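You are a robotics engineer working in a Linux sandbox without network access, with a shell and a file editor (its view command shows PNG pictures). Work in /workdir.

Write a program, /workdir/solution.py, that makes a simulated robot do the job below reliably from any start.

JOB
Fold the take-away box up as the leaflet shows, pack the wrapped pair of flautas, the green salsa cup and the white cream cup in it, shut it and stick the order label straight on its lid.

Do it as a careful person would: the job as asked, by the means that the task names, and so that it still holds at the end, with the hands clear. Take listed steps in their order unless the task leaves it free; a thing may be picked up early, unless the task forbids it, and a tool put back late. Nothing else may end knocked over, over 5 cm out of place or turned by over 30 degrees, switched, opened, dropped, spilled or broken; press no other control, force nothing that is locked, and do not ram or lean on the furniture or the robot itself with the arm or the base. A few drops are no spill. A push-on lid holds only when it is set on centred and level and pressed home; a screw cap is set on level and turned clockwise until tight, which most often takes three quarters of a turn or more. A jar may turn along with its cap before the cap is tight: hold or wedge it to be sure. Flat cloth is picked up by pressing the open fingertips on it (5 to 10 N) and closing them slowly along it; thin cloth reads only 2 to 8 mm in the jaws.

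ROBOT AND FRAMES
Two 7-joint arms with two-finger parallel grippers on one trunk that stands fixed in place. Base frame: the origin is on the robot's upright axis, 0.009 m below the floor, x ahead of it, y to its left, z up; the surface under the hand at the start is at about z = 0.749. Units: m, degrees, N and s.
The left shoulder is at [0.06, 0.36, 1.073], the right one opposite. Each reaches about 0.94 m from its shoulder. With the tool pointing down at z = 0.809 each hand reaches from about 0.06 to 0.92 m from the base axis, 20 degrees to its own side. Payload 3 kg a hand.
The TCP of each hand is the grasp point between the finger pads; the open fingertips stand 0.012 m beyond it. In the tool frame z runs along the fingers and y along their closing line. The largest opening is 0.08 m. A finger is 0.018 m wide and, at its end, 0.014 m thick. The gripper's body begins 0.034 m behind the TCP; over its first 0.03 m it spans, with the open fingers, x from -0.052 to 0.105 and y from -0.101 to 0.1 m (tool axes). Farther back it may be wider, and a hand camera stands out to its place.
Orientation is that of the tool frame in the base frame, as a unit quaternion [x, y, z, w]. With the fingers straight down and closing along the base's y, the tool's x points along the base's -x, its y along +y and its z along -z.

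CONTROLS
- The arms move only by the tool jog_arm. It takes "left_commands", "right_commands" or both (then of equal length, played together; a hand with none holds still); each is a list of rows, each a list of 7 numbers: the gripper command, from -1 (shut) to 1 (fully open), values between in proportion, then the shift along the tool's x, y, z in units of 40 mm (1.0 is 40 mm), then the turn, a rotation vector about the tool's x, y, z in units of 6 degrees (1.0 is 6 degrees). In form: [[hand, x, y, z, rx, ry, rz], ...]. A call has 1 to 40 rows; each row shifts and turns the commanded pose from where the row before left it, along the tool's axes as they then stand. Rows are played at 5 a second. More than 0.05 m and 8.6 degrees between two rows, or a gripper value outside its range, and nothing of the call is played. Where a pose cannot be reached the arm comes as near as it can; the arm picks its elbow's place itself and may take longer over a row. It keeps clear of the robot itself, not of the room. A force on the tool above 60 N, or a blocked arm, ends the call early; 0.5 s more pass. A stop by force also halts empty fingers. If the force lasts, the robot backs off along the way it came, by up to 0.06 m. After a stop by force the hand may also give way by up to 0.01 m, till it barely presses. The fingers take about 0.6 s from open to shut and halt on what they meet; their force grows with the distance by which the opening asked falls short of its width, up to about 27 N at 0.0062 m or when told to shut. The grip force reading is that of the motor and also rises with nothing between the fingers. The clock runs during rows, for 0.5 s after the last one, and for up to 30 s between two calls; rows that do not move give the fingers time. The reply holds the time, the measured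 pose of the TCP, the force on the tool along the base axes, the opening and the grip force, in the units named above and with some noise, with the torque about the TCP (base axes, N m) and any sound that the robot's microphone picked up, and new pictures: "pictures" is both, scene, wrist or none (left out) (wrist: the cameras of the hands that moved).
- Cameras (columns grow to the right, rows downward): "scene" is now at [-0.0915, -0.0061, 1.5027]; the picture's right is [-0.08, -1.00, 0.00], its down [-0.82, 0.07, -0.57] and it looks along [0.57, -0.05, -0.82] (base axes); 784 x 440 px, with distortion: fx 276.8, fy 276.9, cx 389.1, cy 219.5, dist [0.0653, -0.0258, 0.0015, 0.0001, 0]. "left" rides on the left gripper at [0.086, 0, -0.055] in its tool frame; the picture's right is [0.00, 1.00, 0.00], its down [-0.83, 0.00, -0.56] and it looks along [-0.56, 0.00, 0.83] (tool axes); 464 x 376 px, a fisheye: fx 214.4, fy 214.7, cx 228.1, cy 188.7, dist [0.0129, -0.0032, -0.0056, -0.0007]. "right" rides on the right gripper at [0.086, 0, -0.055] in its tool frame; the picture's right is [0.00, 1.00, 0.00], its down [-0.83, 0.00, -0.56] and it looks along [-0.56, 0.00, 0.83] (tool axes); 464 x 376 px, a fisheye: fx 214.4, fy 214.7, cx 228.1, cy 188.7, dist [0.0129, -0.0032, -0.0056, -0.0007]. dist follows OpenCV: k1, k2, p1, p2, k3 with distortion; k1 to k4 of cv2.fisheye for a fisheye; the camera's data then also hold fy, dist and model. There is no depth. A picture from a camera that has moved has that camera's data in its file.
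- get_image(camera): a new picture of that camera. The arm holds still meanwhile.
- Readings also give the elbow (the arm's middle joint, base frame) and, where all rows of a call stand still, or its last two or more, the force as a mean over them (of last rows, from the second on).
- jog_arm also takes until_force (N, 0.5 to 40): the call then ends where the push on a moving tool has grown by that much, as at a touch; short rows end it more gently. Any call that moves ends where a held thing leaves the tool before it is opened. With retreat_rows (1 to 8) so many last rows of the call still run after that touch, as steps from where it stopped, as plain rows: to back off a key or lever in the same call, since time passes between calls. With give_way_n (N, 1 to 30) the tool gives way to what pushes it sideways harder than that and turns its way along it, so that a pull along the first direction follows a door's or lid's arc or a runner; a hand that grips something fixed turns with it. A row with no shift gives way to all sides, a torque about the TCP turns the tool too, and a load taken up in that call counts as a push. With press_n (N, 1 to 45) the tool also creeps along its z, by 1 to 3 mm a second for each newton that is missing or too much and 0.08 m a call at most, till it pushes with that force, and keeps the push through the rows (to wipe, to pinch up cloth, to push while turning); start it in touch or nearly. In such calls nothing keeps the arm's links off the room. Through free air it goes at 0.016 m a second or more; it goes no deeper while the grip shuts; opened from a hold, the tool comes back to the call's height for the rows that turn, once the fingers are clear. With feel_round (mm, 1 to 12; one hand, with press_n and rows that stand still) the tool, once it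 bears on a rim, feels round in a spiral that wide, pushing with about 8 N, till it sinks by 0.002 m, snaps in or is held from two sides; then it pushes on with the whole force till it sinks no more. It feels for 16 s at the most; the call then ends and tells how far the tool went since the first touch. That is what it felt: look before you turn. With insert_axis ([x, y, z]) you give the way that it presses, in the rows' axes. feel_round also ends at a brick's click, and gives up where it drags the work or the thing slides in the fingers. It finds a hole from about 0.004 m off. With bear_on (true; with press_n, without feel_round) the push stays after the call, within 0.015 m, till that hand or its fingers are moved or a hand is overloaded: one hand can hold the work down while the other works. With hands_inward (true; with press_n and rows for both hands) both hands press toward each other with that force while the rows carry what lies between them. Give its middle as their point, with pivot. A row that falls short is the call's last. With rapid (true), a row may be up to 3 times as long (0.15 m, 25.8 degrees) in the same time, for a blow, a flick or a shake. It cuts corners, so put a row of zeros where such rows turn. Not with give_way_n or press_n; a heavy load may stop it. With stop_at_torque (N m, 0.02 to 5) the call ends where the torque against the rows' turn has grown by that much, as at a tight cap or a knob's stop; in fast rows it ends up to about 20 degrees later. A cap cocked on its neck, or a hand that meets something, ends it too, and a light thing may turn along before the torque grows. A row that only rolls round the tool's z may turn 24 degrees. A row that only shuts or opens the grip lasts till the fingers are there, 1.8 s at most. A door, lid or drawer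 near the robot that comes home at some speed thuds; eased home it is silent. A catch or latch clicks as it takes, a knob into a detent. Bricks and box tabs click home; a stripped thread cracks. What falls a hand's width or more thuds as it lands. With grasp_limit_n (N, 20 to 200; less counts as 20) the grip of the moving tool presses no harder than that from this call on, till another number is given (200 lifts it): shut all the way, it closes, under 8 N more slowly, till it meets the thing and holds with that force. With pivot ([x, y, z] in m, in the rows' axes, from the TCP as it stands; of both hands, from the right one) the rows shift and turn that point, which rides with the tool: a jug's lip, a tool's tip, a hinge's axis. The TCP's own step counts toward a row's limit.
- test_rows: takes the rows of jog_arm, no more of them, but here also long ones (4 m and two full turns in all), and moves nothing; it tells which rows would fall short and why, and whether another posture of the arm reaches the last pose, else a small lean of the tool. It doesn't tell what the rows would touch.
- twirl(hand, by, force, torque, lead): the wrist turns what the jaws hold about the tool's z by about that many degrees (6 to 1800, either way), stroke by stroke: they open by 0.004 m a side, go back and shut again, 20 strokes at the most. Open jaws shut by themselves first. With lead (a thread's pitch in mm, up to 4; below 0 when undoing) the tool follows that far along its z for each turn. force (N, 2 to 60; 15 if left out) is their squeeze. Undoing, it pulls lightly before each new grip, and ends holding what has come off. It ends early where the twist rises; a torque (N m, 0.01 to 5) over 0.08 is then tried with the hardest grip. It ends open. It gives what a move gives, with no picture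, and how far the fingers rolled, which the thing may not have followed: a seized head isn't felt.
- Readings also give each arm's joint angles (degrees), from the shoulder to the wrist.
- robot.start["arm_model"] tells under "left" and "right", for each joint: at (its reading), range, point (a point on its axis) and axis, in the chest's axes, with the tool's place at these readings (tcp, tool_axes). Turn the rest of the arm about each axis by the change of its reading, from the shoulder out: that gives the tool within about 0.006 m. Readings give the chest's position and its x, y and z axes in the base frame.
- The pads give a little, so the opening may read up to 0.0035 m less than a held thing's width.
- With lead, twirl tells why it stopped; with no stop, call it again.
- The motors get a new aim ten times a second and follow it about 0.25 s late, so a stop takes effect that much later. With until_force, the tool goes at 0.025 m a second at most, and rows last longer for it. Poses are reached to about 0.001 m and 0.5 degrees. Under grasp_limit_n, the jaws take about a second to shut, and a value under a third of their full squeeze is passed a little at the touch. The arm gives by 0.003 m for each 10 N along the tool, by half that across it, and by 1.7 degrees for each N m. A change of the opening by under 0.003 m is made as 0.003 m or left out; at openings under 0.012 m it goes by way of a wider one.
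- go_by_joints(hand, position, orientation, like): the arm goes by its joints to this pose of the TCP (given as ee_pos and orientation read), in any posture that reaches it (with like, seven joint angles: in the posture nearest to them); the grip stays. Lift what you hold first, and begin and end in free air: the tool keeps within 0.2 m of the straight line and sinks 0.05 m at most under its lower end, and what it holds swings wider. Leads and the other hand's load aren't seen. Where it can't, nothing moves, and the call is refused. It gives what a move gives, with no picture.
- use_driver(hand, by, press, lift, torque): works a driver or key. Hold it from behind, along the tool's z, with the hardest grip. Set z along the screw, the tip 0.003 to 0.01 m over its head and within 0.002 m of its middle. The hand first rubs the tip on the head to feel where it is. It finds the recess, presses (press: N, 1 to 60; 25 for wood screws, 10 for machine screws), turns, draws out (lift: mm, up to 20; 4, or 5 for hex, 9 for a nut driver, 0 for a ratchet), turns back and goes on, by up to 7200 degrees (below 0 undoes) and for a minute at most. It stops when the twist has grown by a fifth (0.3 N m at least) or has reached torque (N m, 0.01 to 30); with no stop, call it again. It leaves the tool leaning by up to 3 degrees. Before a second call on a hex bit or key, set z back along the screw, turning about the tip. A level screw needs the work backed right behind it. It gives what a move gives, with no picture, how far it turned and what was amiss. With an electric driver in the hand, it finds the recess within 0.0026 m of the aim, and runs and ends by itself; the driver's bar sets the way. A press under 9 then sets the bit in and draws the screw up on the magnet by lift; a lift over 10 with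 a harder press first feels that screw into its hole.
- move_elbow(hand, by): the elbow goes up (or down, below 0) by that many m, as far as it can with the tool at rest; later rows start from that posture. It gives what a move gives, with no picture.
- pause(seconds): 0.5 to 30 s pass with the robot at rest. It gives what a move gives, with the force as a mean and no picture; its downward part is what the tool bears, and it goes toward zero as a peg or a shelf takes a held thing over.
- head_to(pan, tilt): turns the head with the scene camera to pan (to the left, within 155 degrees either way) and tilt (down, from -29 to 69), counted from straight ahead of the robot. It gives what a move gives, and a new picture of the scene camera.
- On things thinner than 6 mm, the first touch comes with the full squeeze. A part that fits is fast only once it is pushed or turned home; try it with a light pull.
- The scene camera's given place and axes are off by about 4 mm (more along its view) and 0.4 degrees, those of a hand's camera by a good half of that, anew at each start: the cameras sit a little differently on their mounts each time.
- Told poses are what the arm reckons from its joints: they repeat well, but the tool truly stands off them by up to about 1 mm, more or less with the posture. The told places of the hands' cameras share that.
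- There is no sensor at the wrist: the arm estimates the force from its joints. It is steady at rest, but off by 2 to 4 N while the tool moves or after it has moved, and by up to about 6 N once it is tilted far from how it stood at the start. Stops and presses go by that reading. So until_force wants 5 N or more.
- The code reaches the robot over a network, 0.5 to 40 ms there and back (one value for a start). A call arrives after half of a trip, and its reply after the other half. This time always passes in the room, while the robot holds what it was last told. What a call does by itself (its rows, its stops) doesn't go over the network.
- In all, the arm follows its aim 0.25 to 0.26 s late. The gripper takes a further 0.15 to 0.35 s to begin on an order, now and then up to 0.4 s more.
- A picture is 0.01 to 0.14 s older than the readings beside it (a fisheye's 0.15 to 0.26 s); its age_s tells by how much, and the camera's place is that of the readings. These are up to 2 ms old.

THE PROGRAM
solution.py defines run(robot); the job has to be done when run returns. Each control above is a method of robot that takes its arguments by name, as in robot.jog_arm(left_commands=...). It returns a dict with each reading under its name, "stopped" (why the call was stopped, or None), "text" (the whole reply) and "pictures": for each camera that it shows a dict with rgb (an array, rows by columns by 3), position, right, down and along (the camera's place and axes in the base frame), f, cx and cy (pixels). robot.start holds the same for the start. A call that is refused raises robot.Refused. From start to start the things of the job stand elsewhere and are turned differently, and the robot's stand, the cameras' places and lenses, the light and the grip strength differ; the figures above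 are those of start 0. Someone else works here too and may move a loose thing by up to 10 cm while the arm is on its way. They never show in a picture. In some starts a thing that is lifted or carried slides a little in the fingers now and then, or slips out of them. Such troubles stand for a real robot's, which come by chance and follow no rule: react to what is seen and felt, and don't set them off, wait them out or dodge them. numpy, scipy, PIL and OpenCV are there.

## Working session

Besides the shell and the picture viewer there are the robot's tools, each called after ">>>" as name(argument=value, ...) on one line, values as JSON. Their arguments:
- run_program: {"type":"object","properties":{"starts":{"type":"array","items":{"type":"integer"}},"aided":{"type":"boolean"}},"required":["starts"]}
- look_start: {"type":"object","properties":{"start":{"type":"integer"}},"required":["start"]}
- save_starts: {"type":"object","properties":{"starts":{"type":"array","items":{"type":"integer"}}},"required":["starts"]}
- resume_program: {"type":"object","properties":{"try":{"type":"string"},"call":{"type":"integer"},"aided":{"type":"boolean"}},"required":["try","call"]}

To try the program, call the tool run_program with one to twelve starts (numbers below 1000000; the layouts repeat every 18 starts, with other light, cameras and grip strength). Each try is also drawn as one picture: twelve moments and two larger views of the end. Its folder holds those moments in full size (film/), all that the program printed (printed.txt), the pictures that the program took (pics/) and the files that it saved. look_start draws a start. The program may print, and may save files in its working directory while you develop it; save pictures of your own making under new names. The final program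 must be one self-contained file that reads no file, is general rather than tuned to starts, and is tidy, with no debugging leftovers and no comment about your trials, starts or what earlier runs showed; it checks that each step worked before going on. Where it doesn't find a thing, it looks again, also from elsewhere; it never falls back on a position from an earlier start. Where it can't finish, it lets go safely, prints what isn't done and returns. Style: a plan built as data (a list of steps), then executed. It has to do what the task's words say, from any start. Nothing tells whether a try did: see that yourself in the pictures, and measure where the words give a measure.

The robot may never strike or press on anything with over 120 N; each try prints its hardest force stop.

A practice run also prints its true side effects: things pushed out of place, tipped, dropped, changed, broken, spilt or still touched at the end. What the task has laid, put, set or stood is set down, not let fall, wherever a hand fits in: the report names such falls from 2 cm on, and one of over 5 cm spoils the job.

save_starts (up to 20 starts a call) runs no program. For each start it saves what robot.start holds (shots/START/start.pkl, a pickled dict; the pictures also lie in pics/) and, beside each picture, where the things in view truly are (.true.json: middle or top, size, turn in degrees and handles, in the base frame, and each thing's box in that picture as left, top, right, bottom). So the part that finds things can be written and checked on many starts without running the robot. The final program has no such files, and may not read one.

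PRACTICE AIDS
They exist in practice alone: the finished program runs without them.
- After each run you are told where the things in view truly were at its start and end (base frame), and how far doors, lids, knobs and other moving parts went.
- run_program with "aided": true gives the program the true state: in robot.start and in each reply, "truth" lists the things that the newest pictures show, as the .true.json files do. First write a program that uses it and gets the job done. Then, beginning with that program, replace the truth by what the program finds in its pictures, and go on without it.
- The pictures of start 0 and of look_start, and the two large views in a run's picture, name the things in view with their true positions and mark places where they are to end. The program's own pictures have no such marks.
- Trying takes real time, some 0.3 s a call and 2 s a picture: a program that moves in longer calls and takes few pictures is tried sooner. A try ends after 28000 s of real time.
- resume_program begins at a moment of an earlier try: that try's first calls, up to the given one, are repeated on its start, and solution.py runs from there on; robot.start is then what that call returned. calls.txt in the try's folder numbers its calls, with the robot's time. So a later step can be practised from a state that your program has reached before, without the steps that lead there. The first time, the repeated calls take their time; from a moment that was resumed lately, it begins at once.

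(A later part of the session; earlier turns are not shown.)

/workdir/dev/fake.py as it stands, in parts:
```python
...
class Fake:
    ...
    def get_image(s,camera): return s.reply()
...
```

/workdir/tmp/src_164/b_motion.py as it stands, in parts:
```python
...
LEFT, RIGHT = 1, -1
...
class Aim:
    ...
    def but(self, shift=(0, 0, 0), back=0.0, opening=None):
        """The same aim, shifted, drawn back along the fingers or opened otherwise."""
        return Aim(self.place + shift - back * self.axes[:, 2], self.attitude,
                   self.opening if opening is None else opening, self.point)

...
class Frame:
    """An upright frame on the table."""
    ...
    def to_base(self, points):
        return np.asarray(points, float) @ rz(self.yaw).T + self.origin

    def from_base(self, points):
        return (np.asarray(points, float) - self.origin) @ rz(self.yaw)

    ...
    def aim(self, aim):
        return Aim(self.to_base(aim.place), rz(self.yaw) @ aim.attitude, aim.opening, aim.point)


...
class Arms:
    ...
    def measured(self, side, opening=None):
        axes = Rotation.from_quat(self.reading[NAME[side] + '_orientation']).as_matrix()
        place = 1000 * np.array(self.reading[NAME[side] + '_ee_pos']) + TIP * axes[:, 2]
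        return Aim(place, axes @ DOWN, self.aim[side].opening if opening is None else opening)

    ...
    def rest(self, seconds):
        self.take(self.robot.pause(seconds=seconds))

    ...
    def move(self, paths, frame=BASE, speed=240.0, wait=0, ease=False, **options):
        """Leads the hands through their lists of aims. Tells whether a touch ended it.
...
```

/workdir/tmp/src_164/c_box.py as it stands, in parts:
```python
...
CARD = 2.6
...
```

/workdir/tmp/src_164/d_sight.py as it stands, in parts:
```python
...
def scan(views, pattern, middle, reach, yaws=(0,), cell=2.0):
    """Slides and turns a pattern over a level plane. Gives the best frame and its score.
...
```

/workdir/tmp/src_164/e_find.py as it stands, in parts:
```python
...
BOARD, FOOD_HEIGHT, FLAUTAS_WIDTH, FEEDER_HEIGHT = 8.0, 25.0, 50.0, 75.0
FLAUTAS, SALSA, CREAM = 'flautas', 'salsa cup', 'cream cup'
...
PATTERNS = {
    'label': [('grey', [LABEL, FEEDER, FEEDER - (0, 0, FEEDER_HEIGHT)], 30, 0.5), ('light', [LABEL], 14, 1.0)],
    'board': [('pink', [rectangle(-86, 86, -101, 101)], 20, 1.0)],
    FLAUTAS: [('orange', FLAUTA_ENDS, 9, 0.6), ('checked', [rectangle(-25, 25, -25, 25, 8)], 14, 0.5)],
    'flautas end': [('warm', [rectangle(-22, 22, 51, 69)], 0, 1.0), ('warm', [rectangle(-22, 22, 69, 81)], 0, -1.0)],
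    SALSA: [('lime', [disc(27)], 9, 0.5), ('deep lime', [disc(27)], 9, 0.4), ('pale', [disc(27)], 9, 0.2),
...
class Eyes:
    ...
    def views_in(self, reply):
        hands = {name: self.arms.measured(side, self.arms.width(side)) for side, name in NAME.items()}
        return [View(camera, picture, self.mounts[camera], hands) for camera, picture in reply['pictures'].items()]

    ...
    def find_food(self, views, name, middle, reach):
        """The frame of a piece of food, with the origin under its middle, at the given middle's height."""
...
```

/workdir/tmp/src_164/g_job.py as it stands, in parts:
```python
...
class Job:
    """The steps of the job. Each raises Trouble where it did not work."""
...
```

```bash
cd /workdir; sed -n 636,800p src/g_job.py; tail -12 runs/164_start94/calls.txt | tr '\n' ';'
```

```text
    def pick_cup(self, name):
        """The thin cup is not squeezed: the fingers close round its narrow foot, and it hangs by its rim."""
        self.cup_width = width = self.eyes.measure_cup(self.hover_over(name, 80), self.eyes.food[name])
        spot = self.grip_frame(name)
        hand = self.reach_round(spot, width)
        hand(upright(0, 0, -10, width + 17), speed=10, until_force=6)
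        spot.origin[2] = self.arms.measured(LEFT).place[2]
        grip = self.close_softly(hand, upright(0, 0, 1, width - 2.9 - min(self.slips, 2)))
        self.load = Load(grip, spot)
        hand(upright(0, 0, 9, grip), speed=20)
        hand(upright(0, 0, 105, grip), speed=100)
        if self.eyes.find_food(self.eyes.look('left'), name, spot.origin, 15):
            hand(upright(0, 0, 36, grip), speed=100)
            hand(upright(0, 0, 36, 80), wait=3)
            self.load, self.slips = None, self.slips + 1
            raise Trouble(f'the {name} did not come along')

    def pack_flautas(self):
        """Lays the flautas midway between the side walls, since the lid's wings have to pass their ends."""
        def held(u, v, z):
            return Aim((u, v, z), rz(90) @ rx(-8), grip)

        if not self.load:
            self.pick_flautas()
        eyes, hand, grip = self.eyes, self.hand(LEFT), self.load.grip
        hand(held(-30, -170, 115), held(-20, 0, 110), speed=150)
        need(not self.box_moved([RIGHT]), 'the box has been moved')
        slip = eyes.find_held_flautas(eyes.look('left'), Frame(*eyes.box.to_base((-20, 0, 115)), eyes.box.yaw))
        if slip is None:
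            self.load, self.slips = None, self.slips + 1
            raise Trouble('the flautas are not in the fingers')
        hand(held(0, slip, 72), held(0, slip, 38), speed=60)
        hand(held(0, slip, 26), speed=20)
        self.load = None
        hand(held(0, slip, 26).but(opening=FLAUTAS_WIDTH + 8), wait=4)
        hand(held(-4, slip, 80).but(opening=FLAUTAS_WIDTH + 8), speed=80)
        self.note_packed(FLAUTAS, 0, 0)

    def push_flautas(self):
        """A finger pushes the flautas to the back wall, while the right hand holds the box down."""
        left, right = self.hand(LEFT), self.hand(RIGHT)
        self.stand_by(RIGHT, ASIDE)
        self.see_box([RIGHT])
        v = -np.clip(self.see_packed(FLAUTAS, 0, 0)[1], -20, 30)
        right(on_side_wall(130).but((0, -70, 0)), on_side_wall(80))
        right(on_side_wall(56), speed=15, until_force=8)
        right(self.here(RIGHT).but((0, 0, -2)), wait=1)
        left(upright(-90, v, 90, 80, 90), speed=120)
        left(upright(-90, v, 30, 80, 90), speed=70)
        left(upright(-90, v, 20, 80, 90), upright(-46, v, 20, 80, 90), speed=30)
        left(upright(-56, v, 20, 80, 90), upright(-56, v, 100, 80, 90), speed=80)
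        self.stand_by(RIGHT, on_side_wall(90), on_side_wall(130).but((0, -70, 0)), ASIDE)
        self.see_box([RIGHT])
        need(self.see_packed(FLAUTAS, 20, 0)[0] > 24, 'the flautas leave no room for the cups')
        left(upright(-30, -200, 150, 80, 90))

    def pack_cup(self, name, side):
        """Sets a cup down on that side of the box. The hand leans a little, so that its palm clears the wall."""
        def leaning(z, lean, opening):
            return Aim((-24, -34 * side, z), rx(-lean * side), opening)

        if not self.load:
            self.pick_cup(name)
        hand, width, grip = self.hand(LEFT), self.cup_width, self.load.grip
        hand(upright(-30, -200, 108, grip), upright(-24, -30 * side, 100, grip), speed=150)
        need(not self.box_moved([RIGHT]), 'the box has been moved')
        hand(upright(-24, -30 * side, 40, grip), speed=60)
        hand(leaning(12.5, 9, grip), speed=20, until_force=8)
        z = self.here(LEFT).place[2]
        need(z < 20, f'something is in the way of the {name}')
        self.load = None
        hand(leaning(z, 9, width + 7), wait=4)
        hand(leaning(z - 2.3, 10, width + 7), speed=20)  # the lower finger dips clear of the rim
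        hand(leaning(z - 2.3, 10, width + 14), wait=2)
        hand(leaning(z, 10, width + 14).but(back=28), speed=50)
        hand(self.here(LEFT).but((0, 0, 60)), speed=100)
        self.note_packed(name, -24, 32 * side)
        hand(upright(-30, -200, 150, 80))

    def push_salsa(self):
        """The fingers push the salsa cup on to the right, to make room for the other cup."""
        hand, end = self.hand(LEFT), 61 - self.cup_width
        start = -self.see_packed(SALSA, -24, -40)[1] - 57
        hand(upright(-24, start, 100, 13), upright(-24, start, 40, 13), speed=80, wait=1)
        need(not hand(upright(-24, start, 22, 13), speed=25, until_force=8), 'there is no room beside the salsa cup')
        hand(upright(-24, end, 22, 13), speed=35)
        hand(upright(-24, end - 12, 22, 13), upright(-24, end - 12, 100, 13), speed=60)
        need(self.see_packed(SALSA, -24, -50)[1] < -44, 'the salsa cup leaves no room for the other one')
        hand(upright(-30, -200, 150, 80))

    # ---- the label

    def take_label(self):
        """Peels the label off its feeder, holds it over the lid and sees how it hangs in the fingers."""
        eyes, shown = self.eyes, round_label((-35, -60, 120))
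        eyes.label = self.search(RIGHT, round_about(eyes.label.origin), FEEDER_HEIGHT + 110, eyes.find_label, 'label')
        hand, corner = self.hand(RIGHT, eyes.label), round_label((-48, -26, 0), 32, opening=40)
        hand(Aim((-80, -50, 35), rx(30), 40), corner.but((-5, -30, 0)), speed=150)
        hand(corner, speed=50)
        hand(corner.but(opening=0), wait=6)
        hand(corner.but((52, 0, 112), opening=0), speed=40)
        self.box_moved([LEFT])
        self.move({RIGHT: [round_label((0, -240, 190), 15), shown.but((0, 0, 65))], LEFT: [OVER_LID]}, speed=120)
        self.hand(RIGHT)(shown, speed=50)
        self.hand(LEFT)(upright(75, 30, 150, 80, 170), speed=120)
        grip = Frame(*eyes.box.to_base(shown.place), eyes.box.yaw)
        hang = eyes.find_held_label(eyes.look('left'), grip)
        need(hang, 'the label is not in the fingers')
        self.label_slip = grip.from_base(hang.origin)[0], hang.yaw - grip.yaw

    def lay_label(self):
        """The label's drooping far end is set on the lid and pinned there, then the right fingers slide off it."""
        def held(u, roll, opening=0):
            return round_label((u - ahead, -59.5 - abs(turn), 110), 0, roll, opening).turned(rz(turn), (-41, -60, 0))

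        def pin(z):
            return upright(47, 36, z, 36, 170)

        left, right = self.hand(LEFT), self.hand(RIGHT)
        ahead, askew = self.label_slip
        turn = -askew - 1.4  # the sagging label turns to the left as it lies down
        right(held(-41, 0), held(-41, 6), held(-41, 12), held(-41, 18), held(-38, 18), speed=30)
        left(pin(100), speed=80)
        left(pin(72), speed=40)
        left(pin(63), speed=15, wait=3)
        right(held(-38, 18, 24), wait=4)
        right(held(-82, 18, 24), speed=20)
        right(held(-95, 10, 24).but((0, -60, 55)), ASIDE, speed=150)
        left(pin(72), speed=10)
        self.see_laid_label()

    def see_laid_label(self):
        eyes = self.eyes
        for aim in (upright(0, 20, 150, 80, 180), upright(0, 20, 150, 80, 90), upright(0, 20, 150, 80)):
            self.hand(LEFT)(aim, speed=120)
            self.see_box(NAME, 'lid')
            eyes.label = eyes.fit_label(eyes.look('left'), Frame(*eyes.box.to_base((0, -36, LID_TOP)), eyes.box.yaw))
            if eyes.label:
                return
        raise Trouble('the label is not on the lid')

    def press_label(self):
        """Dabs the label down along its middle, then along its edges."""
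        eyes, hand = self.eyes, self.hand(LEFT)
        u0, v0, _ = eyes.box.from_base(eyes.label.origin)
        for opening, places in ((0, (47, 28, 9, -9, -28, -47)), (36, (-47, -28, -9, 9, 28, 47, -35))):
            hand(upright(u0 + places[0], -v0, 90, opening), speed=150)
            for u in places:
                hand(upright(u0 + u, -v0, 76, opening), speed=80)
                hand(upright(u0 + u, -v0, 61 + u / 40, opening), speed=20, wait=1)
                hand(upright(u0 + u, -v0, 76, opening), speed=20)
        hand(upright(0, -40, 150, 80), speed=120)
        self.see_laid_label()
        need(abs(eyes.label.yaw - eyes.box.yaw) < 6, 'the label is not straight')
106 165.6 s jog_arm;107 166.9 s jog_arm;108 168.0 s jog_arm;109 169.3 s jog_arm;110 171.0 s jog_arm;111 171.7 s jog_arm;112 173.4 s jog_arm;113 174.7 s jog_arm;114 176.2 s jog_arm;115 178.1 s jog_arm;116 179.6 s jog_arm;117 181.9 s jog_arm;
```

```bash
cd /workdir && awk '$1>=270 && $1<=400 {printf "%s:%s:%s ", $1,$2,substr($4,1,5)}' runs/164_start95/calls.txt; echo; ls runs/164_start95/pics | grep png | tr '\n' ' '
```

```text
270:423.1:get_i 271:423.9:jog_a 272:424.9:pause 273:425.0:get_i 274:425.8:jog_a 275:426.9:pause 276:426.9:get_i 277:430.3:jog_a 278:432.1:jog_a 279:433.0:jog_a 280:434.4:jog_a 281:435.9:jog_a 282:438.4:jog_a 283:440.2:jog_a 284:444.1:jog_a 285:445.1:pause 286:445.1:get_i 287:446.2:jog_a 288:447.2:pause 289:447.2:get_i 290:448.9:jog_a 291:451.6:jog_a 292:452.7:go_by 293:453.8:pause 294:453.8:get_i 295:455.2:jog_a 296:456.2:pause 297:456.2:get_i 298:457.4:jog_a 299:458.4:pause 300:458.5:get_i 301:460.0:jog_a 302:461.7:jog_a 303:463.3:jog_a 304:464.5:jog_a 305:465.5:jog_a 306:466.4:jog_a 307:467.3:jog_a 308:468.3:jog_a 309:469.4:jog_a 310:470.3:jog_a 311:471.2:jog_a 312:472.4:jog_a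 313:473.7:jog_a 314:475.6:jog_a 315:476.6:jog_a 316:478.1:jog_a 317:479.1:pause 318:479.2:get_i 319:481.9:jog_a 320:482.9:pause 321:483.0:get_i 322:484.6:jog_a 323:486.6:jog_a 324:488.5:jog_a 325:489.2:jog_a 326:490.8:jog_a 327:492.1:jog_a 328:493.2:jog_a 329:494.6:jog_a 330:495.7:pause 331:495.7:get_i 332:497.3:jog_a 333:499.2:jog_a 334:500.2:pause 335:500.3:get_i 336:502.4:jog_a 337:503.8:jog_a 338:504.9:jog_a 339:507.2:jog_a 340:508.6:jog_a 341:509.7:pause 342:509.7:get_i 343:511.2:jog_a 344:512.4:jog_a 345:513.4:pause 346:513.5:get_i 347:514.8:jog_a 348:515.8:pause 349:515.9:get_i 350:517.0:jog_a 351:518.0:pause 352:518.1:get_i 353:519.1:jog_a 354:520.8:jog_a 355:522.6:jog_a 356:523.9:jog_a 357:525.0:jog_a 358:525.9:jog_a 359:526.8:jog_a 360:527.8:jog_a 361:528.7:jog_a 362:529.8:jog_a 363:531.0:jog_a 364:531.9:jog_a 365:533.0:jog_a 366:535.0:jog_a 367:535.9:jog_a 368:537.4:jog_a 369:538.5:pause 370:538.5:get_i 371:541.0:jog_a 372:542.1:pause 373:542.1:get_i 374:544.0:jog_a 375:545.9:jog_a 376:547.6:jog_a 377:548.4:jog_a 378:549.9:jog_a 379:551.2:jog_a 380:552.3:jog_a 381:553.8:jog_a 382:554.8:pause 383:554.8:get_i 384:556.4:jog_a 385:557.4:pause 386:557.5:get_i 387:557.5:get_i 388:559.7:jog_a 389:560.7:pause 390:560.7:get_i 391:560.8:get_i 392:562.5:jog_a 393:564.2:jog_a 394:564.9:jog_a 395:566.8:jog_a 396:567.6:jog_a 397:570.3:jog_a 398:572.0:jog_a 399:576.7:jog_a 400:579.3:jog_a 
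000_left.png 000_right.png 000_scene.png 003_left.png 004_right.png 008_left.png 009_right.png 012_left.png 013_right.png 017_left.png 018_right.png 021_left.png 022_right.png 032_left.png 033_right.png 061_right.png 078_right.png 093_right.png 107_right.png 138_left.png 152_left.png 164_left.png 189_left.png 190_right.png 193_left.png 194_right.png 209_right.png 215_left.png 216_right.png 220_left.png 221_right.png 235_left.png 250_left.png 257_left.png 260_left.png 263_left.png 266_left.png 276_left.png 279_left.png 282_left.png 301_right.png 303_left.png 310_left.png 314_right.png 317_left.png 327_right.png 330_left.png 336_left.png 339_left.png 342_left.png 361_left.png 364_right.png 374_left.png 379_left.png 386_left.png 390_left.png 393_left.png 396_left.png 415_left.png 418_right.png 429_left.png 432_left.png 433_right.png 436_left.png 437_right.png 450_left.png 462_right.png 475_left.png 476_right.png 481_left.png 482_right.png 485_right.png 492_left.png 497_left.png 508_left.png 509_right.png 511_left.png 558_left.png 559_right.png 561_left.png 564_left.png 565_right.png 
```

```bash
cd /workdir && python - <<'EOF'
import cv2,numpy as np
d='runs/164_start95/pics/'
cv2.imwrite('tmp/m.png',np.hstack([cv2.imread(d+n+'.png') for n in ('361_left','364_right','374_left')]))
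EOF
cat > solution.py <<'EOF'
def run(robot):
    s = robot.start
    print([l[:200] for l in s['text'].split('\n') if not l.startswith(('right', 'chest', 'head', 'left_j', 'left_el', 'left_m'))])
    r = robot.get_image(camera='left')
    for t in r['truth']:
        if 'salsa' in t['name'] or t['name'] == 'take-away box': print(t['name'], t['centre'], t['tilt'], t['size'])
EOF
```

```text
(no output)
```

View /workdir/tmp/m.png

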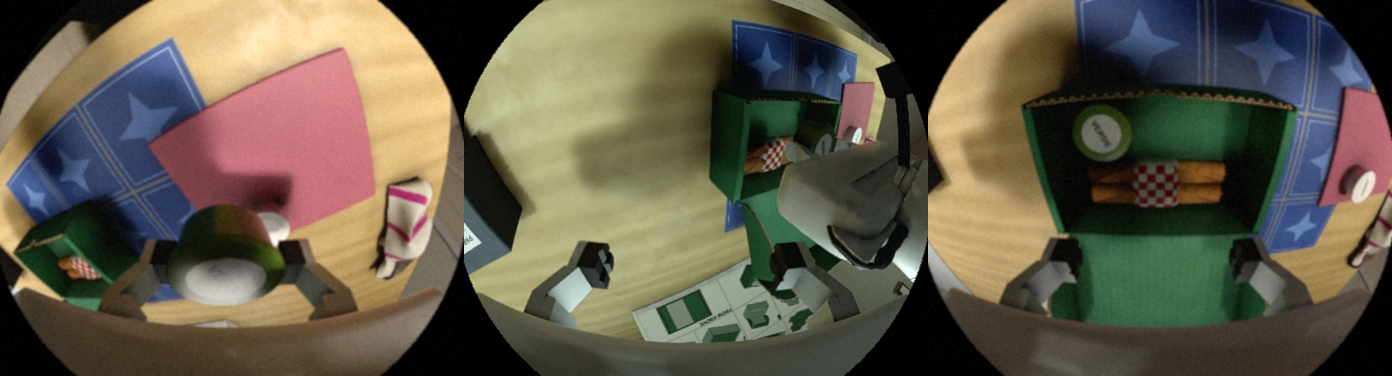

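>>> resume_program(try="164_start95", call=322, aided=true)

```text
start 95: the program ran to its end; ended at 485 s after 1 calls; force stops 0; side effects: order salsa is still touched; picture: runs/165_start95/film.png
truly, at the start (base frame, m): take-away box middle [0.393, -0.104, 0.746], turned -121.0 degrees; wrapped pair of flautas middle [0.416, 0.273, 0.766], turned 8.0 degrees; take-away box inside top [0.396, -0.106, 0.748], turned -121.0 degrees; green salsa cup middle [0.389, 0.175, 0.766], turned 8.0 degrees; white cream cup middle [0.469, 0.186, 0.766], turned 8.0 degrees; order label middle [0.417, -0.53, 0.82], turned -77.0 degrees; striped tortilla cloth middle [0.602, 0.394, 0.763], its own corners [[0.71, 0.364, 0.749], [0.654, 0.441, 0.752], [0.556, 0.364, 0.752], [0.64, 0.392, 0.767]], 19% lying open; take-away box right lid wing middle [0.495, -0.294, 0.746], turned to 0.0 degrees (shut 90.0, open 0.0); take-away box tuck flap middle [0.626, -0.244, 0.746], turned to -0.0 degrees (shut 90.0, open 0.0); take-away box lid middle [0.551, -0.199, 0.746], turned to -0.0 degrees (shut 90.0, open 0.0); take-away box right back ear middle [0.408, -0.256, 0.746], turned to 0.0 degrees (shut 90.0, open 0.0); label feeder middle [0.443, -0.524, 0.782], turned -77.0 degrees; pink prep board middle [0.423, 0.22, 0.749], turned 8.0 degrees; take-away box back wall middle [0.473, -0.152, 0.746], turned to -0.0 degrees (shut 90.0, open 0.0); take-away box left inner wall middle [0.495, 0.067, 0.746], turned to 0.0 degrees (shut 90.0, open 0.0); take-away box left wall top middle [0.477, 0.037, 0.746], turned to 0.0 degrees (shut 90.0, open 0.0)
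truly, at the end (base frame, m): take-away box middle [0.446, -0.101, 0.746], turned -89.0 degrees; wrapped pair of flautas middle [0.48, -0.103, 0.761], turned -89.0 degrees; take-away box inside top [0.45, -0.101, 0.748], turned -89.0 degrees; green salsa cup middle [0.422, -0.134, 0.792], turned 29.0 degrees; white cream cup middle [0.469, 0.186, 0.766], turned 8.0 degrees; order label middle [0.417, -0.53, 0.82], turned -77.0 degrees; take-away box front wall middle [0.385, -0.102, 0.778], turned to 89.5 degrees (shut 90.0, open 0.0); take-away box right inner wall middle [0.448, -0.192, 0.779], turned to 91.1 degrees (shut 90.0, open 0.0); take-away box right wall top middle [0.448, -0.196, 0.809], turned to 88.2 degrees (shut 90.0, open 0.0); take-away box right outer wall middle [0.448, -0.199, 0.778], turned to 89.6 degrees (shut 90.0, open 0.0); take-away box back wall middle [0.508, -0.1, 0.778], turned to 89.6 degrees (shut 90.0, open 0.0); take-away box left inner wall middle [0.445, -0.009, 0.778], turned to 90.4 degrees (shut 90.0, open 0.0); take-away box left wall top middle [0.445, -0.006, 0.809], turned to 89.0 degrees (shut 90.0, open 0.0); take-away box left outer wall middle [0.445, -0.002, 0.778], turned to 89.6 degrees (shut 90.0, open 0.0); take-away box lid middle [0.56, -0.099, 0.84], turned to -58.8 degrees (shut 90.0, open 0.0); take-away box right lid wing middle [0.55, -0.188, 0.861], turned to 85.0 degrees (shut 90.0, open 0.0)
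truly, parts that move: take-away box right lid wing turns from 90 (shut) to 0 (open) degrees: 0 at the start, -0.1 to 144.8 on the way, 85 at the end; take-away box tuck flap turns from 90 (shut) to 0 (open) degrees: -0 at the start, -0 to 124.5 on the way, 69.2 at the end; take-away box lid turns from 90 (shut) to 0 (open) degrees: -0 at the start, -100 to 5.9 on the way, -58.8 at the end; take-away box right back ear turns from 90 (shut) to 0 (open) degrees: 0 at the start, 0 to 131.6 on the way, 89.5 at the end; take-away box back wall turns from 90 (shut) to 0 (open) degrees: -0 at the start, -0 to 135 on the way, 89.6 at the end; take-away box left inner wall turns from 90 (shut) to 0 (open) degrees: 0 at the start, 0 to 111.3 on the way, 90.4 at the end; take-away box left wall top turns from 90 (shut) to 0 (open) degrees: 0 at the start, 0 to 99.6 on the way, 89 at the end; take-away box left front ear turns from 90 (shut) to 0 (open) degrees: -0 at the start, -0 to 141 on the way, 89.5 at the end
['t: 484.6', 'left_ee_pos: [0.4247, -0.1326, 0.7974]', 'left_orientation: [-0.009, 1.0, 0.0, -0.003]', 'left_force: [1.0, -0.2, -1.8]', 'left_gripper_width: 0.0507', 'left_grasp_force: 0.5', "left joints allow a turn about the tool's z of: [300.0, -100.0]"]
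take-away box [0.446, -0.101, 0.746] 0 [0.196, 0.123, 0.003]
green salsa cup [0.422, -0.134, 0.792] 3 [0.053, 0.053, 0.026]
```

>>> resume_program(try="164_start95", call=326, aided=true)

```text
start 95: the program ran to its end; ended at 491 s after 1 calls; force stops 0; side effects: order box is still touched; order salsa is still touched; picture: runs/166_start95/film.png
truly, at the start (base frame, m): take-away box middle [0.393, -0.104, 0.746], turned -121.0 degrees; wrapped pair of flautas middle [0.416, 0.273, 0.766], turned 8.0 degrees; take-away box inside top [0.396, -0.106, 0.748], turned -121.0 degrees; green salsa cup middle [0.389, 0.175, 0.766], turned 8.0 degrees; white cream cup middle [0.469, 0.186, 0.766], turned 8.0 degrees; order label middle [0.417, -0.53, 0.82], turned -77.0 degrees; striped tortilla cloth middle [0.602, 0.394, 0.763], its own corners [[0.71, 0.364, 0.749], [0.654, 0.441, 0.752], [0.556, 0.364, 0.752], [0.64, 0.392, 0.767]], 19% lying open; take-away box right lid wing middle [0.495, -0.294, 0.746], turned to 0.0 degrees (shut 90.0, open 0.0); take-away box tuck flap middle [0.626, -0.244, 0.746], turned to -0.0 degrees (shut 90.0, open 0.0); take-away box lid middle [0.551, -0.199, 0.746], turned to -0.0 degrees (shut 90.0, open 0.0); take-away box right back ear middle [0.408, -0.256, 0.746], turned to 0.0 degrees (shut 90.0, open 0.0); label feeder middle [0.443, -0.524, 0.782], turned -77.0 degrees; pink prep board middle [0.423, 0.22, 0.749], turned 8.0 degrees; take-away box back wall middle [0.473, -0.152, 0.746], turned to -0.0 degrees (shut 90.0, open 0.0); take-away box left inner wall middle [0.495, 0.067, 0.746], turned to 0.0 degrees (shut 90.0, open 0.0); take-away box left wall top middle [0.477, 0.037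, 0.746], turned to 0.0 degrees (shut 90.0, open 0.0)
truly, at the end (base frame, m): take-away box middle [0.447, -0.099, 0.746], turned -89.0 degrees; wrapped pair of flautas middle [0.481, -0.101, 0.761], turned -89.0 degrees; green salsa cup middle [0.422, -0.145, 0.765], turned 29.0 degrees; white cream cup middle [0.469, 0.186, 0.766], turned 8.0 degrees; order label middle [0.417, -0.53, 0.82], turned -77.0 degrees; take-away box front wall middle [0.385, -0.1, 0.778], turned to 89.5 degrees (shut 90.0, open 0.0); take-away box right inner wall middle [0.448, -0.19, 0.779], turned to 91.1 degrees (shut 90.0, open 0.0); take-away box right outer wall middle [0.448, -0.197, 0.778], turned to 89.6 degrees (shut 90.0, open 0.0); take-away box right wall top middle [0.448, -0.194, 0.809], turned to 88.2 degrees (shut 90.0, open 0.0); take-away box back wall middle [0.509, -0.098, 0.778], turned to 89.6 degrees (shut 90.0, open 0.0); take-away box left inner wall middle [0.446, -0.008, 0.778], turned to 90.4 degrees (shut 90.0, open 0.0); take-away box left outer wall middle [0.446, 0.0, 0.778], turned to 89.6 degrees (shut 90.0, open 0.0); take-away box left wall top middle [0.446, -0.004, 0.809], turned to 89.0 degrees (shut 90.0, open 0.0); take-away box lid middle [0.56, -0.098, 0.84], turned to -58.6 degrees (shut 90.0, open 0.0); take-away box right lid wing middle [0.55, -0.187, 0.861], turned to 84.9 degrees (shut 90.0, open 0.0); take-away box left lid wing middle [0.548, -0.009, 0.861], turned to 86.0 degrees (shut 90.0, open 0.0)
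truly, parts that move: take-away box right lid wing turns from 90 (shut) to 0 (open) degrees: 0 at the start, 0 to 85 on the way, 84.9 at the end; take-away box tuck flap turns from 90 (shut) to 0 (open) degrees: -0 at the start, -0 to -0 on the way, -0 at the end; take-away box lid turns from 90 (shut) to 0 (open) degrees: -0 at the start, -58.8 to -0 on the way, -58.6 at the end; take-away box right back ear turns from 90 (shut) to 0 (open) degrees: 0 at the start, 0 to 0 on the way, 0 at the end; take-away box back wall turns from 90 (shut) to 0 (open) degrees: -0 at the start, -0 to 89.6 on the way, 89.6 at the end; take-away box left inner wall turns from 90 (shut) to 0 (open) degrees: 0 at the start, 0 to 90.4 on the way, 90.4 at the end; take-away box left wall top turns from 90 (shut) to 0 (open) degrees: 0 at the start, 0 to 89 on the way, 89 at the end; take-away box front wall turns from 90 (shut) to 0 (open) degrees: 89.5 at the start, 89.5 to 89.5 on the way, 89.5 at the end
['t: 490.8', 'left_ee_pos: [0.4244, -0.1349, 0.7682]', 'left_orientation: [-0.009, 0.996, -0.086, 0.001]', 'left_force: [-0.2, -0.5, 2.1]', 'left_gripper_width: 0.0674', 'left_grasp_force: 0.1', "left joints allow a turn about the tool's z of: [300.0, -110.0]"]
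take-away box [0.447, -0.099, 0.746] 0 [0.196, 0.123, 0.003]
green salsa cup [0.422, -0.145, 0.765] 12 [0.053, 0.053, 0.026]
```

```bash
cd /workdir && for d in runs/129* runs/130*; do awk '/^== 2[57] /{f=1} /^== 2[68] /{f=0} f&&/look.* right/{print}' $d/log.txt | grep -o "\(salsa\|cream\)\[[-0-9]* [-0-9]* 1[01][0-9]\] y[-0-9]* t[0-9]*" | sed 's/ y[-0-9]*//' | tr '\n' ' '; done; echo; cat src/*.py > solution.py; cat >> solution.py <<'EOF'

def run(robot):
    job = Job(robot); A = job.arms; A.aim[LEFT].opening = 67.4
    def show(what):
        T = {t['name']: t for t in robot.get_image(camera='left')['truth']}; t = T.get('green salsa cup')
        print(what, A.reading['t'], A.measured(LEFT).place.round(1), t and (t['centre'], t['tilt']))
    show('start')
    for _ in range(4):
        A.rest(3); show('wait')
    a = A.aim[LEFT]
    A.move({LEFT: [a.but(back=8)]}, speed=50); show('up8')
    for _ in range(2):
        A.rest(3); show('wait')
    A.move({LEFT: [a.but(back=2), a.but(back=12), a.but(back=2), a.but(back=12), a.but(back=2)]}, speed=240); show('bob')
EOF
```

```text
salsa[-20 -29 111] t0 salsa[-21 -30 111] t0 salsa[-22 -29 111] t0 salsa[-26 -31 110] t0 salsa[-22 -29 109] t0 salsa[-25 -30 109] t0 salsa[-23 -31 109] t0 salsa[-22 -29 107] t0 salsa[-23 -30 108] t0 salsa[-24 -31 109] t0 salsa[-23 -30 111] t0 salsa[-24 -29 110] t0 salsa[-24 -30 109] t0 cream[-22 29 109] t0 salsa[-27 -32 104] t7 cream[-28 30 108] t0 salsa[-23 -30 109] t0 cream[-26 30 108] t0 salsa[-23 -28 109] t0 cream[-25 30 107] t0 salsa[-25 -31 109] t0 cream[-24 30 108] t0 
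```

>>> resume_program(try="164_start95", call=326, aided=true)

```text
start 95: the program ran to its end; ended at 515 s after 17 calls; force stops 0; side effects: none; picture: runs/167_start95/film.png
truly, at the start (base frame, m): take-away box middle [0.393, -0.104, 0.746], turned -121.0 degrees; wrapped pair of flautas middle [0.416, 0.273, 0.766], turned 8.0 degrees; take-away box inside top [0.396, -0.106, 0.748], turned -121.0 degrees; green salsa cup middle [0.389, 0.175, 0.766], turned 8.0 degrees; white cream cup middle [0.469, 0.186, 0.766], turned 8.0 degrees; order label middle [0.417, -0.53, 0.82], turned -77.0 degrees; striped tortilla cloth middle [0.602, 0.394, 0.763], its own corners [[0.71, 0.364, 0.749], [0.654, 0.441, 0.752], [0.556, 0.364, 0.752], [0.64, 0.392, 0.767]], 19% lying open; take-away box right lid wing middle [0.495, -0.294, 0.746], turned to 0.0 degrees (shut 90.0, open 0.0); take-away box tuck flap middle [0.626, -0.244, 0.746], turned to -0.0 degrees (shut 90.0, open 0.0); take-away box lid middle [0.551, -0.199, 0.746], turned to -0.0 degrees (shut 90.0, open 0.0); take-away box right back ear middle [0.408, -0.256, 0.746], turned to 0.0 degrees (shut 90.0, open 0.0); label feeder middle [0.443, -0.524, 0.782], turned -77.0 degrees; pink prep board middle [0.423, 0.22, 0.749], turned 8.0 degrees; take-away box back wall middle [0.473, -0.152, 0.746], turned to -0.0 degrees (shut 90.0, open 0.0); take-away box left inner wall middle [0.495, 0.067, 0.746], turned to 0.0 degrees (shut 90.0, open 0.0); take-away box left wall top middle [0.477, 0.037, 0.746], turned to 0.0 degrees (shut 90.0, open 0.0)
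truly, at the end (base frame, m): take-away box middle [0.447, -0.099, 0.746], turned -89.0 degrees; wrapped pair of flautas middle [0.481, -0.101, 0.761], turned -89.0 degrees; green salsa cup middle [0.421, -0.141, 0.761], turned 30.0 degrees; white cream cup middle [0.469, 0.186, 0.766], turned 8.0 degrees; order label middle [0.417, -0.53, 0.82], turned -77.0 degrees; take-away box front wall middle [0.385, -0.099, 0.778], turned to 89.5 degrees (shut 90.0, open 0.0); take-away box right inner wall middle [0.448, -0.19, 0.779], turned to 91.1 degrees (shut 90.0, open 0.0); take-away box right outer wall middle [0.448, -0.197, 0.778], turned to 89.6 degrees (shut 90.0, open 0.0); take-away box right wall top middle [0.448, -0.194, 0.809], turned to 88.2 degrees (shut 90.0, open 0.0); take-away box back wall middle [0.508, -0.098, 0.778], turned to 89.6 degrees (shut 90.0, open 0.0); take-away box left inner wall middle [0.446, -0.007, 0.778], turned to 90.4 degrees (shut 90.0, open 0.0); take-away box left outer wall middle [0.446, 0.0, 0.778], turned to 89.6 degrees (shut 90.0, open 0.0); take-away box left wall top middle [0.446, -0.003, 0.809], turned to 89.0 degrees (shut 90.0, open 0.0); take-away box lid middle [0.56, -0.097, 0.84], turned to -58.6 degrees (shut 90.0, open 0.0); take-away box right lid wing middle [0.55, -0.187, 0.861], turned to 84.9 degrees (shut 90.0, open 0.0); take-away box left lid wing middle [0.548, -0.009, 0.861], turned to 85.9 degrees (shut 90.0, open 0.0)
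truly, parts that move: take-away box right lid wing turns from 90 (shut) to 0 (open) degrees: 0 at the start, 0 to 85 on the way, 84.9 at the end; take-away box tuck flap turns from 90 (shut) to 0 (open) degrees: -0 at the start, -0 to -0 on the way, -0 at the end; take-away box lid turns from 90 (shut) to 0 (open) degrees: -0 at the start, -58.8 to -0 on the way, -58.6 at the end; take-away box right back ear turns from 90 (shut) to 0 (open) degrees: 0 at the start, 0 to 0 on the way, 0 at the end; take-away box back wall turns from 90 (shut) to 0 (open) degrees: -0 at the start, -0 to 89.6 on the way, 89.6 at the end; take-away box left inner wall turns from 90 (shut) to 0 (open) degrees: 0 at the start, 0 to 90.4 on the way, 90.4 at the end; take-away box left wall top turns from 90 (shut) to 0 (open) degrees: 0 at the start, 0 to 89 on the way, 89 at the end; take-away box front wall turns from 90 (shut) to 0 (open) degrees: 89.5 at the start, 89.5 to 89.5 on the way, 89.5 at the end
start 490.8 [ 424.4 -137.   756.4] ([0.422, -0.145, 0.765], 12)
wait 494.3 [ 424.4 -136.9  756.4] ([0.422, -0.145, 0.765], 12)
wait 497.9 [ 424.4 -136.9  756.4] ([0.422, -0.145, 0.765], 12)
wait 501.4 [ 424.4 -136.9  756.4] ([0.422, -0.144, 0.765], 12)
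wait 505.0 [ 424.4 -136.9  756.4] ([0.422, -0.144, 0.765], 12)
up8 505.8 [ 424.2 -135.   763.3] ([0.421, -0.141, 0.762], 3)
wait 509.4 [ 424.4 -135.   763.5] ([0.421, -0.141, 0.761], 0)
wait 512.9 [ 424.4 -135.   763.5] ([0.421, -0.141, 0.761], 0)
bob 514.5 [ 424.5 -135.6  757.3] ([0.421, -0.141, 0.761], 0)
```

```bash
cd /workdir && grep -n "def find_food" -A48 src/e_find.py; cat src/*.py > solution.py; cat >> solution.py <<'EOF'

def run(robot):
    job = Job(robot); A = job.arms; A.aim[LEFT].opening = 67.4
    def show(what):
        T = {t['name']: t for t in robot.get_image(camera='left')['truth']}; t = T.get('green salsa cup')
        print(what, A.reading['t'], A.measured(LEFT).place.round(1), t and (t['centre'], t['tilt']))
    a = A.aim[LEFT]
    A.move({LEFT: [a.but(back=8)]}, speed=50); show('up8')
    for _ in range(5):
        A.rest(1); show('wait')
    A.move({LEFT: [a.but(back=2), a.but(back=12), a.but(back=2), a.but(back=12), a.but(back=2)]}, speed=240); show('bob')
EOF
```

```text
142:    def find_food(self, views, name, middle, reach):
143-        """The frame of a piece of food, with the origin under its middle, at the given middle's height."""
144-        lift = (0, 0, 0.6 * FOOD_HEIGHT if name == FLAUTAS else FOOD_HEIGHT)
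145-        frame, score = scan(views, PATTERNS[name], np.add(middle, lift), reach, range(-90, 90, 6) if name == FLAUTAS else (0,))
146-        if score < (0.33 if reach > 30 else 0.22):
147-            return None
148-        frame, _ = scan(views, PATTERNS[name], frame.origin, 8, frame.yaw + np.arange(-6, 7) if name == FLAUTAS else (0,), 1.0)
149-        return Frame(*(frame.origin - lift), frame.yaw)
150-
151-    def find_held_flautas(self, views, grip):
152-        """How far the flautas, held over the box, have slid toward the camera."""
153-        frame, score = scan(views, PATTERNS['flautas end'], grip.origin, (4, 28), (grip.yaw,), 1.0)
154-        return grip.from_base(frame.origin)[1] if score > 0.25 else None
155-
156-    def measure_cup(self, views, frame):
157-        """The diameter of a cup's lid."""
158-        fits = [Fit(views, lambda values: [disc(values[3])[::2] * 1.008 + values[:3]],
159-                    [*frame.to_base((0, 0, FOOD_HEIGHT - 1.5)), radius], [4, 4, 2, 4], reaches=(6, 4, 3))
160-                for radius in (31, 29, 27, 25)]
161-        return 2 * max(fits, key=lambda fit: fit.share - ramp(abs(fit.values[3] - 27.5), 4, 8)).values[3]
162-
163-    def find_label(self, views, middle, reach=160):
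164-        """The frame of the label on its feeder, with x toward its far end."""
165-        frame, score = scan(views, PATTERNS['label'], middle, reach, range(-72, 73, 4), 4.0)
166-        if score < 0.35:
167-            return None
168-        return frame if views[0].camera == 'scene' else self.fit_label(views, frame)
169-
170-    def fit_label(self, views, frame):
171-        fit = Fit(views, lambda values: [Frame(*values[:2], frame.origin[2], values[2]).to_base(LABEL)],
172-                  [*frame.origin[:2], frame.yaw], [8, 8, 5], reaches=(10, 5, 3))
173-        return Frame(*fit.values[:2], frame.origin[2], fit.values[2]) if fit.share > 0.4 else None
174-
175-    def find_held_label(self, views, grip):
176-        """The frame in which the label hangs; it is that of the grip if the label has not slid."""
177-        fits = [Fit(views, lambda values: [Frame(*values[:2], grip.origin[2], values[2]).to_base(hanging_label(*values[3:]))],
178-                    [*grip.origin[:2], grip.yaw + turn, 17, 8], [8, 8, 6, 6, 3], 'pale', (24, 14, 8, 4, 3))
179-                for turn in (0, -12, 12)]
180-        fit = max(fits, key=lambda fit: round(fit.share, 1))
181-        return Frame(*fit.values[:2], grip.origin[2], fit.values[2]) if fit.share > 0.6 else None
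```

>>> resume_program(try="164_start95", call=326, aided=true)

```text
start 95: the program ran to its end; ended at 501 s after 14 calls; force stops 0; side effects: none; picture: runs/168_start95/film.png
truly, at the start (base frame, m): take-away box middle [0.393, -0.104, 0.746], turned -121.0 degrees; wrapped pair of flautas middle [0.416, 0.273, 0.766], turned 8.0 degrees; take-away box inside top [0.396, -0.106, 0.748], turned -121.0 degrees; green salsa cup middle [0.389, 0.175, 0.766], turned 8.0 degrees; white cream cup middle [0.469, 0.186, 0.766], turned 8.0 degrees; order label middle [0.417, -0.53, 0.82], turned -77.0 degrees; striped tortilla cloth middle [0.602, 0.394, 0.763], its own corners [[0.71, 0.364, 0.749], [0.654, 0.441, 0.752], [0.556, 0.364, 0.752], [0.64, 0.392, 0.767]], 19% lying open; take-away box right lid wing middle [0.495, -0.294, 0.746], turned to 0.0 degrees (shut 90.0, open 0.0); take-away box tuck flap middle [0.626, -0.244, 0.746], turned to -0.0 degrees (shut 90.0, open 0.0); take-away box lid middle [0.551, -0.199, 0.746], turned to -0.0 degrees (shut 90.0, open 0.0); take-away box right back ear middle [0.408, -0.256, 0.746], turned to 0.0 degrees (shut 90.0, open 0.0); label feeder middle [0.443, -0.524, 0.782], turned -77.0 degrees; pink prep board middle [0.423, 0.22, 0.749], turned 8.0 degrees; take-away box back wall middle [0.473, -0.152, 0.746], turned to -0.0 degrees (shut 90.0, open 0.0); take-away box left inner wall middle [0.495, 0.067, 0.746], turned to 0.0 degrees (shut 90.0, open 0.0); take-away box left wall top middle [0.477, 0.037, 0.746], turned to 0.0 degrees (shut 90.0, open 0.0)
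truly, at the end (base frame, m): take-away box middle [0.447, -0.099, 0.746], turned -89.0 degrees; wrapped pair of flautas middle [0.481, -0.101, 0.761], turned -89.0 degrees; green salsa cup middle [0.423, -0.141, 0.761], turned 28.0 degrees; white cream cup middle [0.469, 0.186, 0.766], turned 8.0 degrees; order label middle [0.417, -0.53, 0.82], turned -77.0 degrees; take-away box front wall middle [0.385, -0.099, 0.778], turned to 89.5 degrees (shut 90.0, open 0.0); take-away box right inner wall middle [0.448, -0.19, 0.779], turned to 91.1 degrees (shut 90.0, open 0.0); take-away box right outer wall middle [0.448, -0.197, 0.778], turned to 89.6 degrees (shut 90.0, open 0.0); take-away box right wall top middle [0.448, -0.194, 0.809], turned to 88.2 degrees (shut 90.0, open 0.0); take-away box back wall middle [0.508, -0.098, 0.778], turned to 89.6 degrees (shut 90.0, open 0.0); take-away box left inner wall middle [0.446, -0.007, 0.778], turned to 90.4 degrees (shut 90.0, open 0.0); take-away box left outer wall middle [0.446, 0.0, 0.778], turned to 89.6 degrees (shut 90.0, open 0.0); take-away box left wall top middle [0.446, -0.003, 0.809], turned to 89.0 degrees (shut 90.0, open 0.0); take-away box lid middle [0.56, -0.097, 0.84], turned to -58.6 degrees (shut 90.0, open 0.0); take-away box right lid wing middle [0.55, -0.187, 0.861], turned to 84.9 degrees (shut 90.0, open 0.0); take-away box left lid wing middle [0.548, -0.009, 0.861], turned to 86.0 degrees (shut 90.0, open 0.0)
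truly, parts that move: take-away box right lid wing turns from 90 (shut) to 0 (open) degrees: 0 at the start, 0 to 85 on the way, 84.9 at the end; take-away box tuck flap turns from 90 (shut) to 0 (open) degrees: -0 at the start, -0 to -0 on the way, -0 at the end; take-away box lid turns from 90 (shut) to 0 (open) degrees: -0 at the start, -58.8 to -0 on the way, -58.6 at the end; take-away box right back ear turns from 90 (shut) to 0 (open) degrees: 0 at the start, 0 to 0 on the way, 0 at the end; take-away box back wall turns from 90 (shut) to 0 (open) degrees: -0 at the start, -0 to 89.6 on the way, 89.6 at the end; take-away box left inner wall turns from 90 (shut) to 0 (open) degrees: 0 at the start, 0 to 90.4 on the way, 90.4 at the end; take-away box left wall top turns from 90 (shut) to 0 (open) degrees: 0 at the start, 0 to 89 on the way, 89 at the end; take-away box front wall turns from 90 (shut) to 0 (open) degrees: 89.5 at the start, 89.5 to 89.5 on the way, 89.5 at the end
up8 491.5 [ 424.1 -134.9  763.1] ([0.422, -0.144, 0.77], 17)
wait 493.1 [ 424.3 -135.1  763.5] ([0.423, -0.141, 0.761], 0)
wait 494.6 [ 424.2 -135.   763.4] ([0.423, -0.141, 0.761], 0)
wait 496.2 [ 424.2 -135.   763.4] ([0.423, -0.141, 0.761], 0)
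wait 497.8 [ 424.2 -135.   763.4] ([0.423, -0.141, 0.761], 0)
wait 499.4 [ 424.2 -135.   763.4] ([0.423, -0.141, 0.761], 0)
bob 500.9 [ 424.  -136.1  757. ] ([0.423, -0.141, 0.761], 0)
```

```bash
cd /workdir && grep -n "def look" -A12 src/e_find.py; cat src/*.py > solution.py; cat >> solution.py <<'EOF'

def run(robot):
    job = Job(robot); A = job.arms; A.aim[LEFT].opening = 67.4; E = job.eyes; E.box = Frame(447, -99, 745, 1)
    def show(what):
        r = robot.get_image(camera='left')
        T = {t['name']: t for t in r['truth']}; t = T.get('green salsa cup'); S.append((what, A.reading['t'], A.measured(LEFT).place.round(1), t and (t['centre'], t['tilt']), E.views_in(r)))
    a = A.aim[LEFT]; S = []
    show('start')
    A.move({LEFT: [a.but(back=6)]}, speed=50); show('up6')
    A.move({LEFT: [a.but(back=14)]}, speed=50); show('up14')
    A.rest(2)
    A.move({LEFT: [a.but(back=6)]}, speed=50, wait=2); show('up6')
    A.move({LEFT: [a.but(back=14)]}, speed=50, wait=2); show('up14')
    for *s, V in S:
        F = E.find_food(V, SALSA, E.box.to_base((-24, -34, CARD)), 30)
        print(*s, F and E.box.from_base(F.origin).round(1), scan(V, PATTERNS[SALSA], E.box.to_base((-24, -34, CARD + FOOD_HEIGHT)), 30, (0,))[1])
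EOF
```

```text
70:    def look(self, *cameras):
71-        self.arms.rest(0.5)
72-        return [view for camera in cameras for view in self.views_in(self.robot.get_image(camera=camera))]
73-
74-    def find_blank(self, views):
75-        frame, score = scan(views, [('green', folded({}), 25, 1)], (500, 0, 745), (300, 450), range(-180, 180, 5), 5.0)
76-        if score > 0.6:
77-            self.box = frame
78-            self.gauge([view for view in views if view.camera != 'scene'], 15)
79-        return self.box
80-
81-    def gauge(self, views, height_slack):
82-        """Fits the flat blank and the mounts of the hand cameras to views from several sides."""
```

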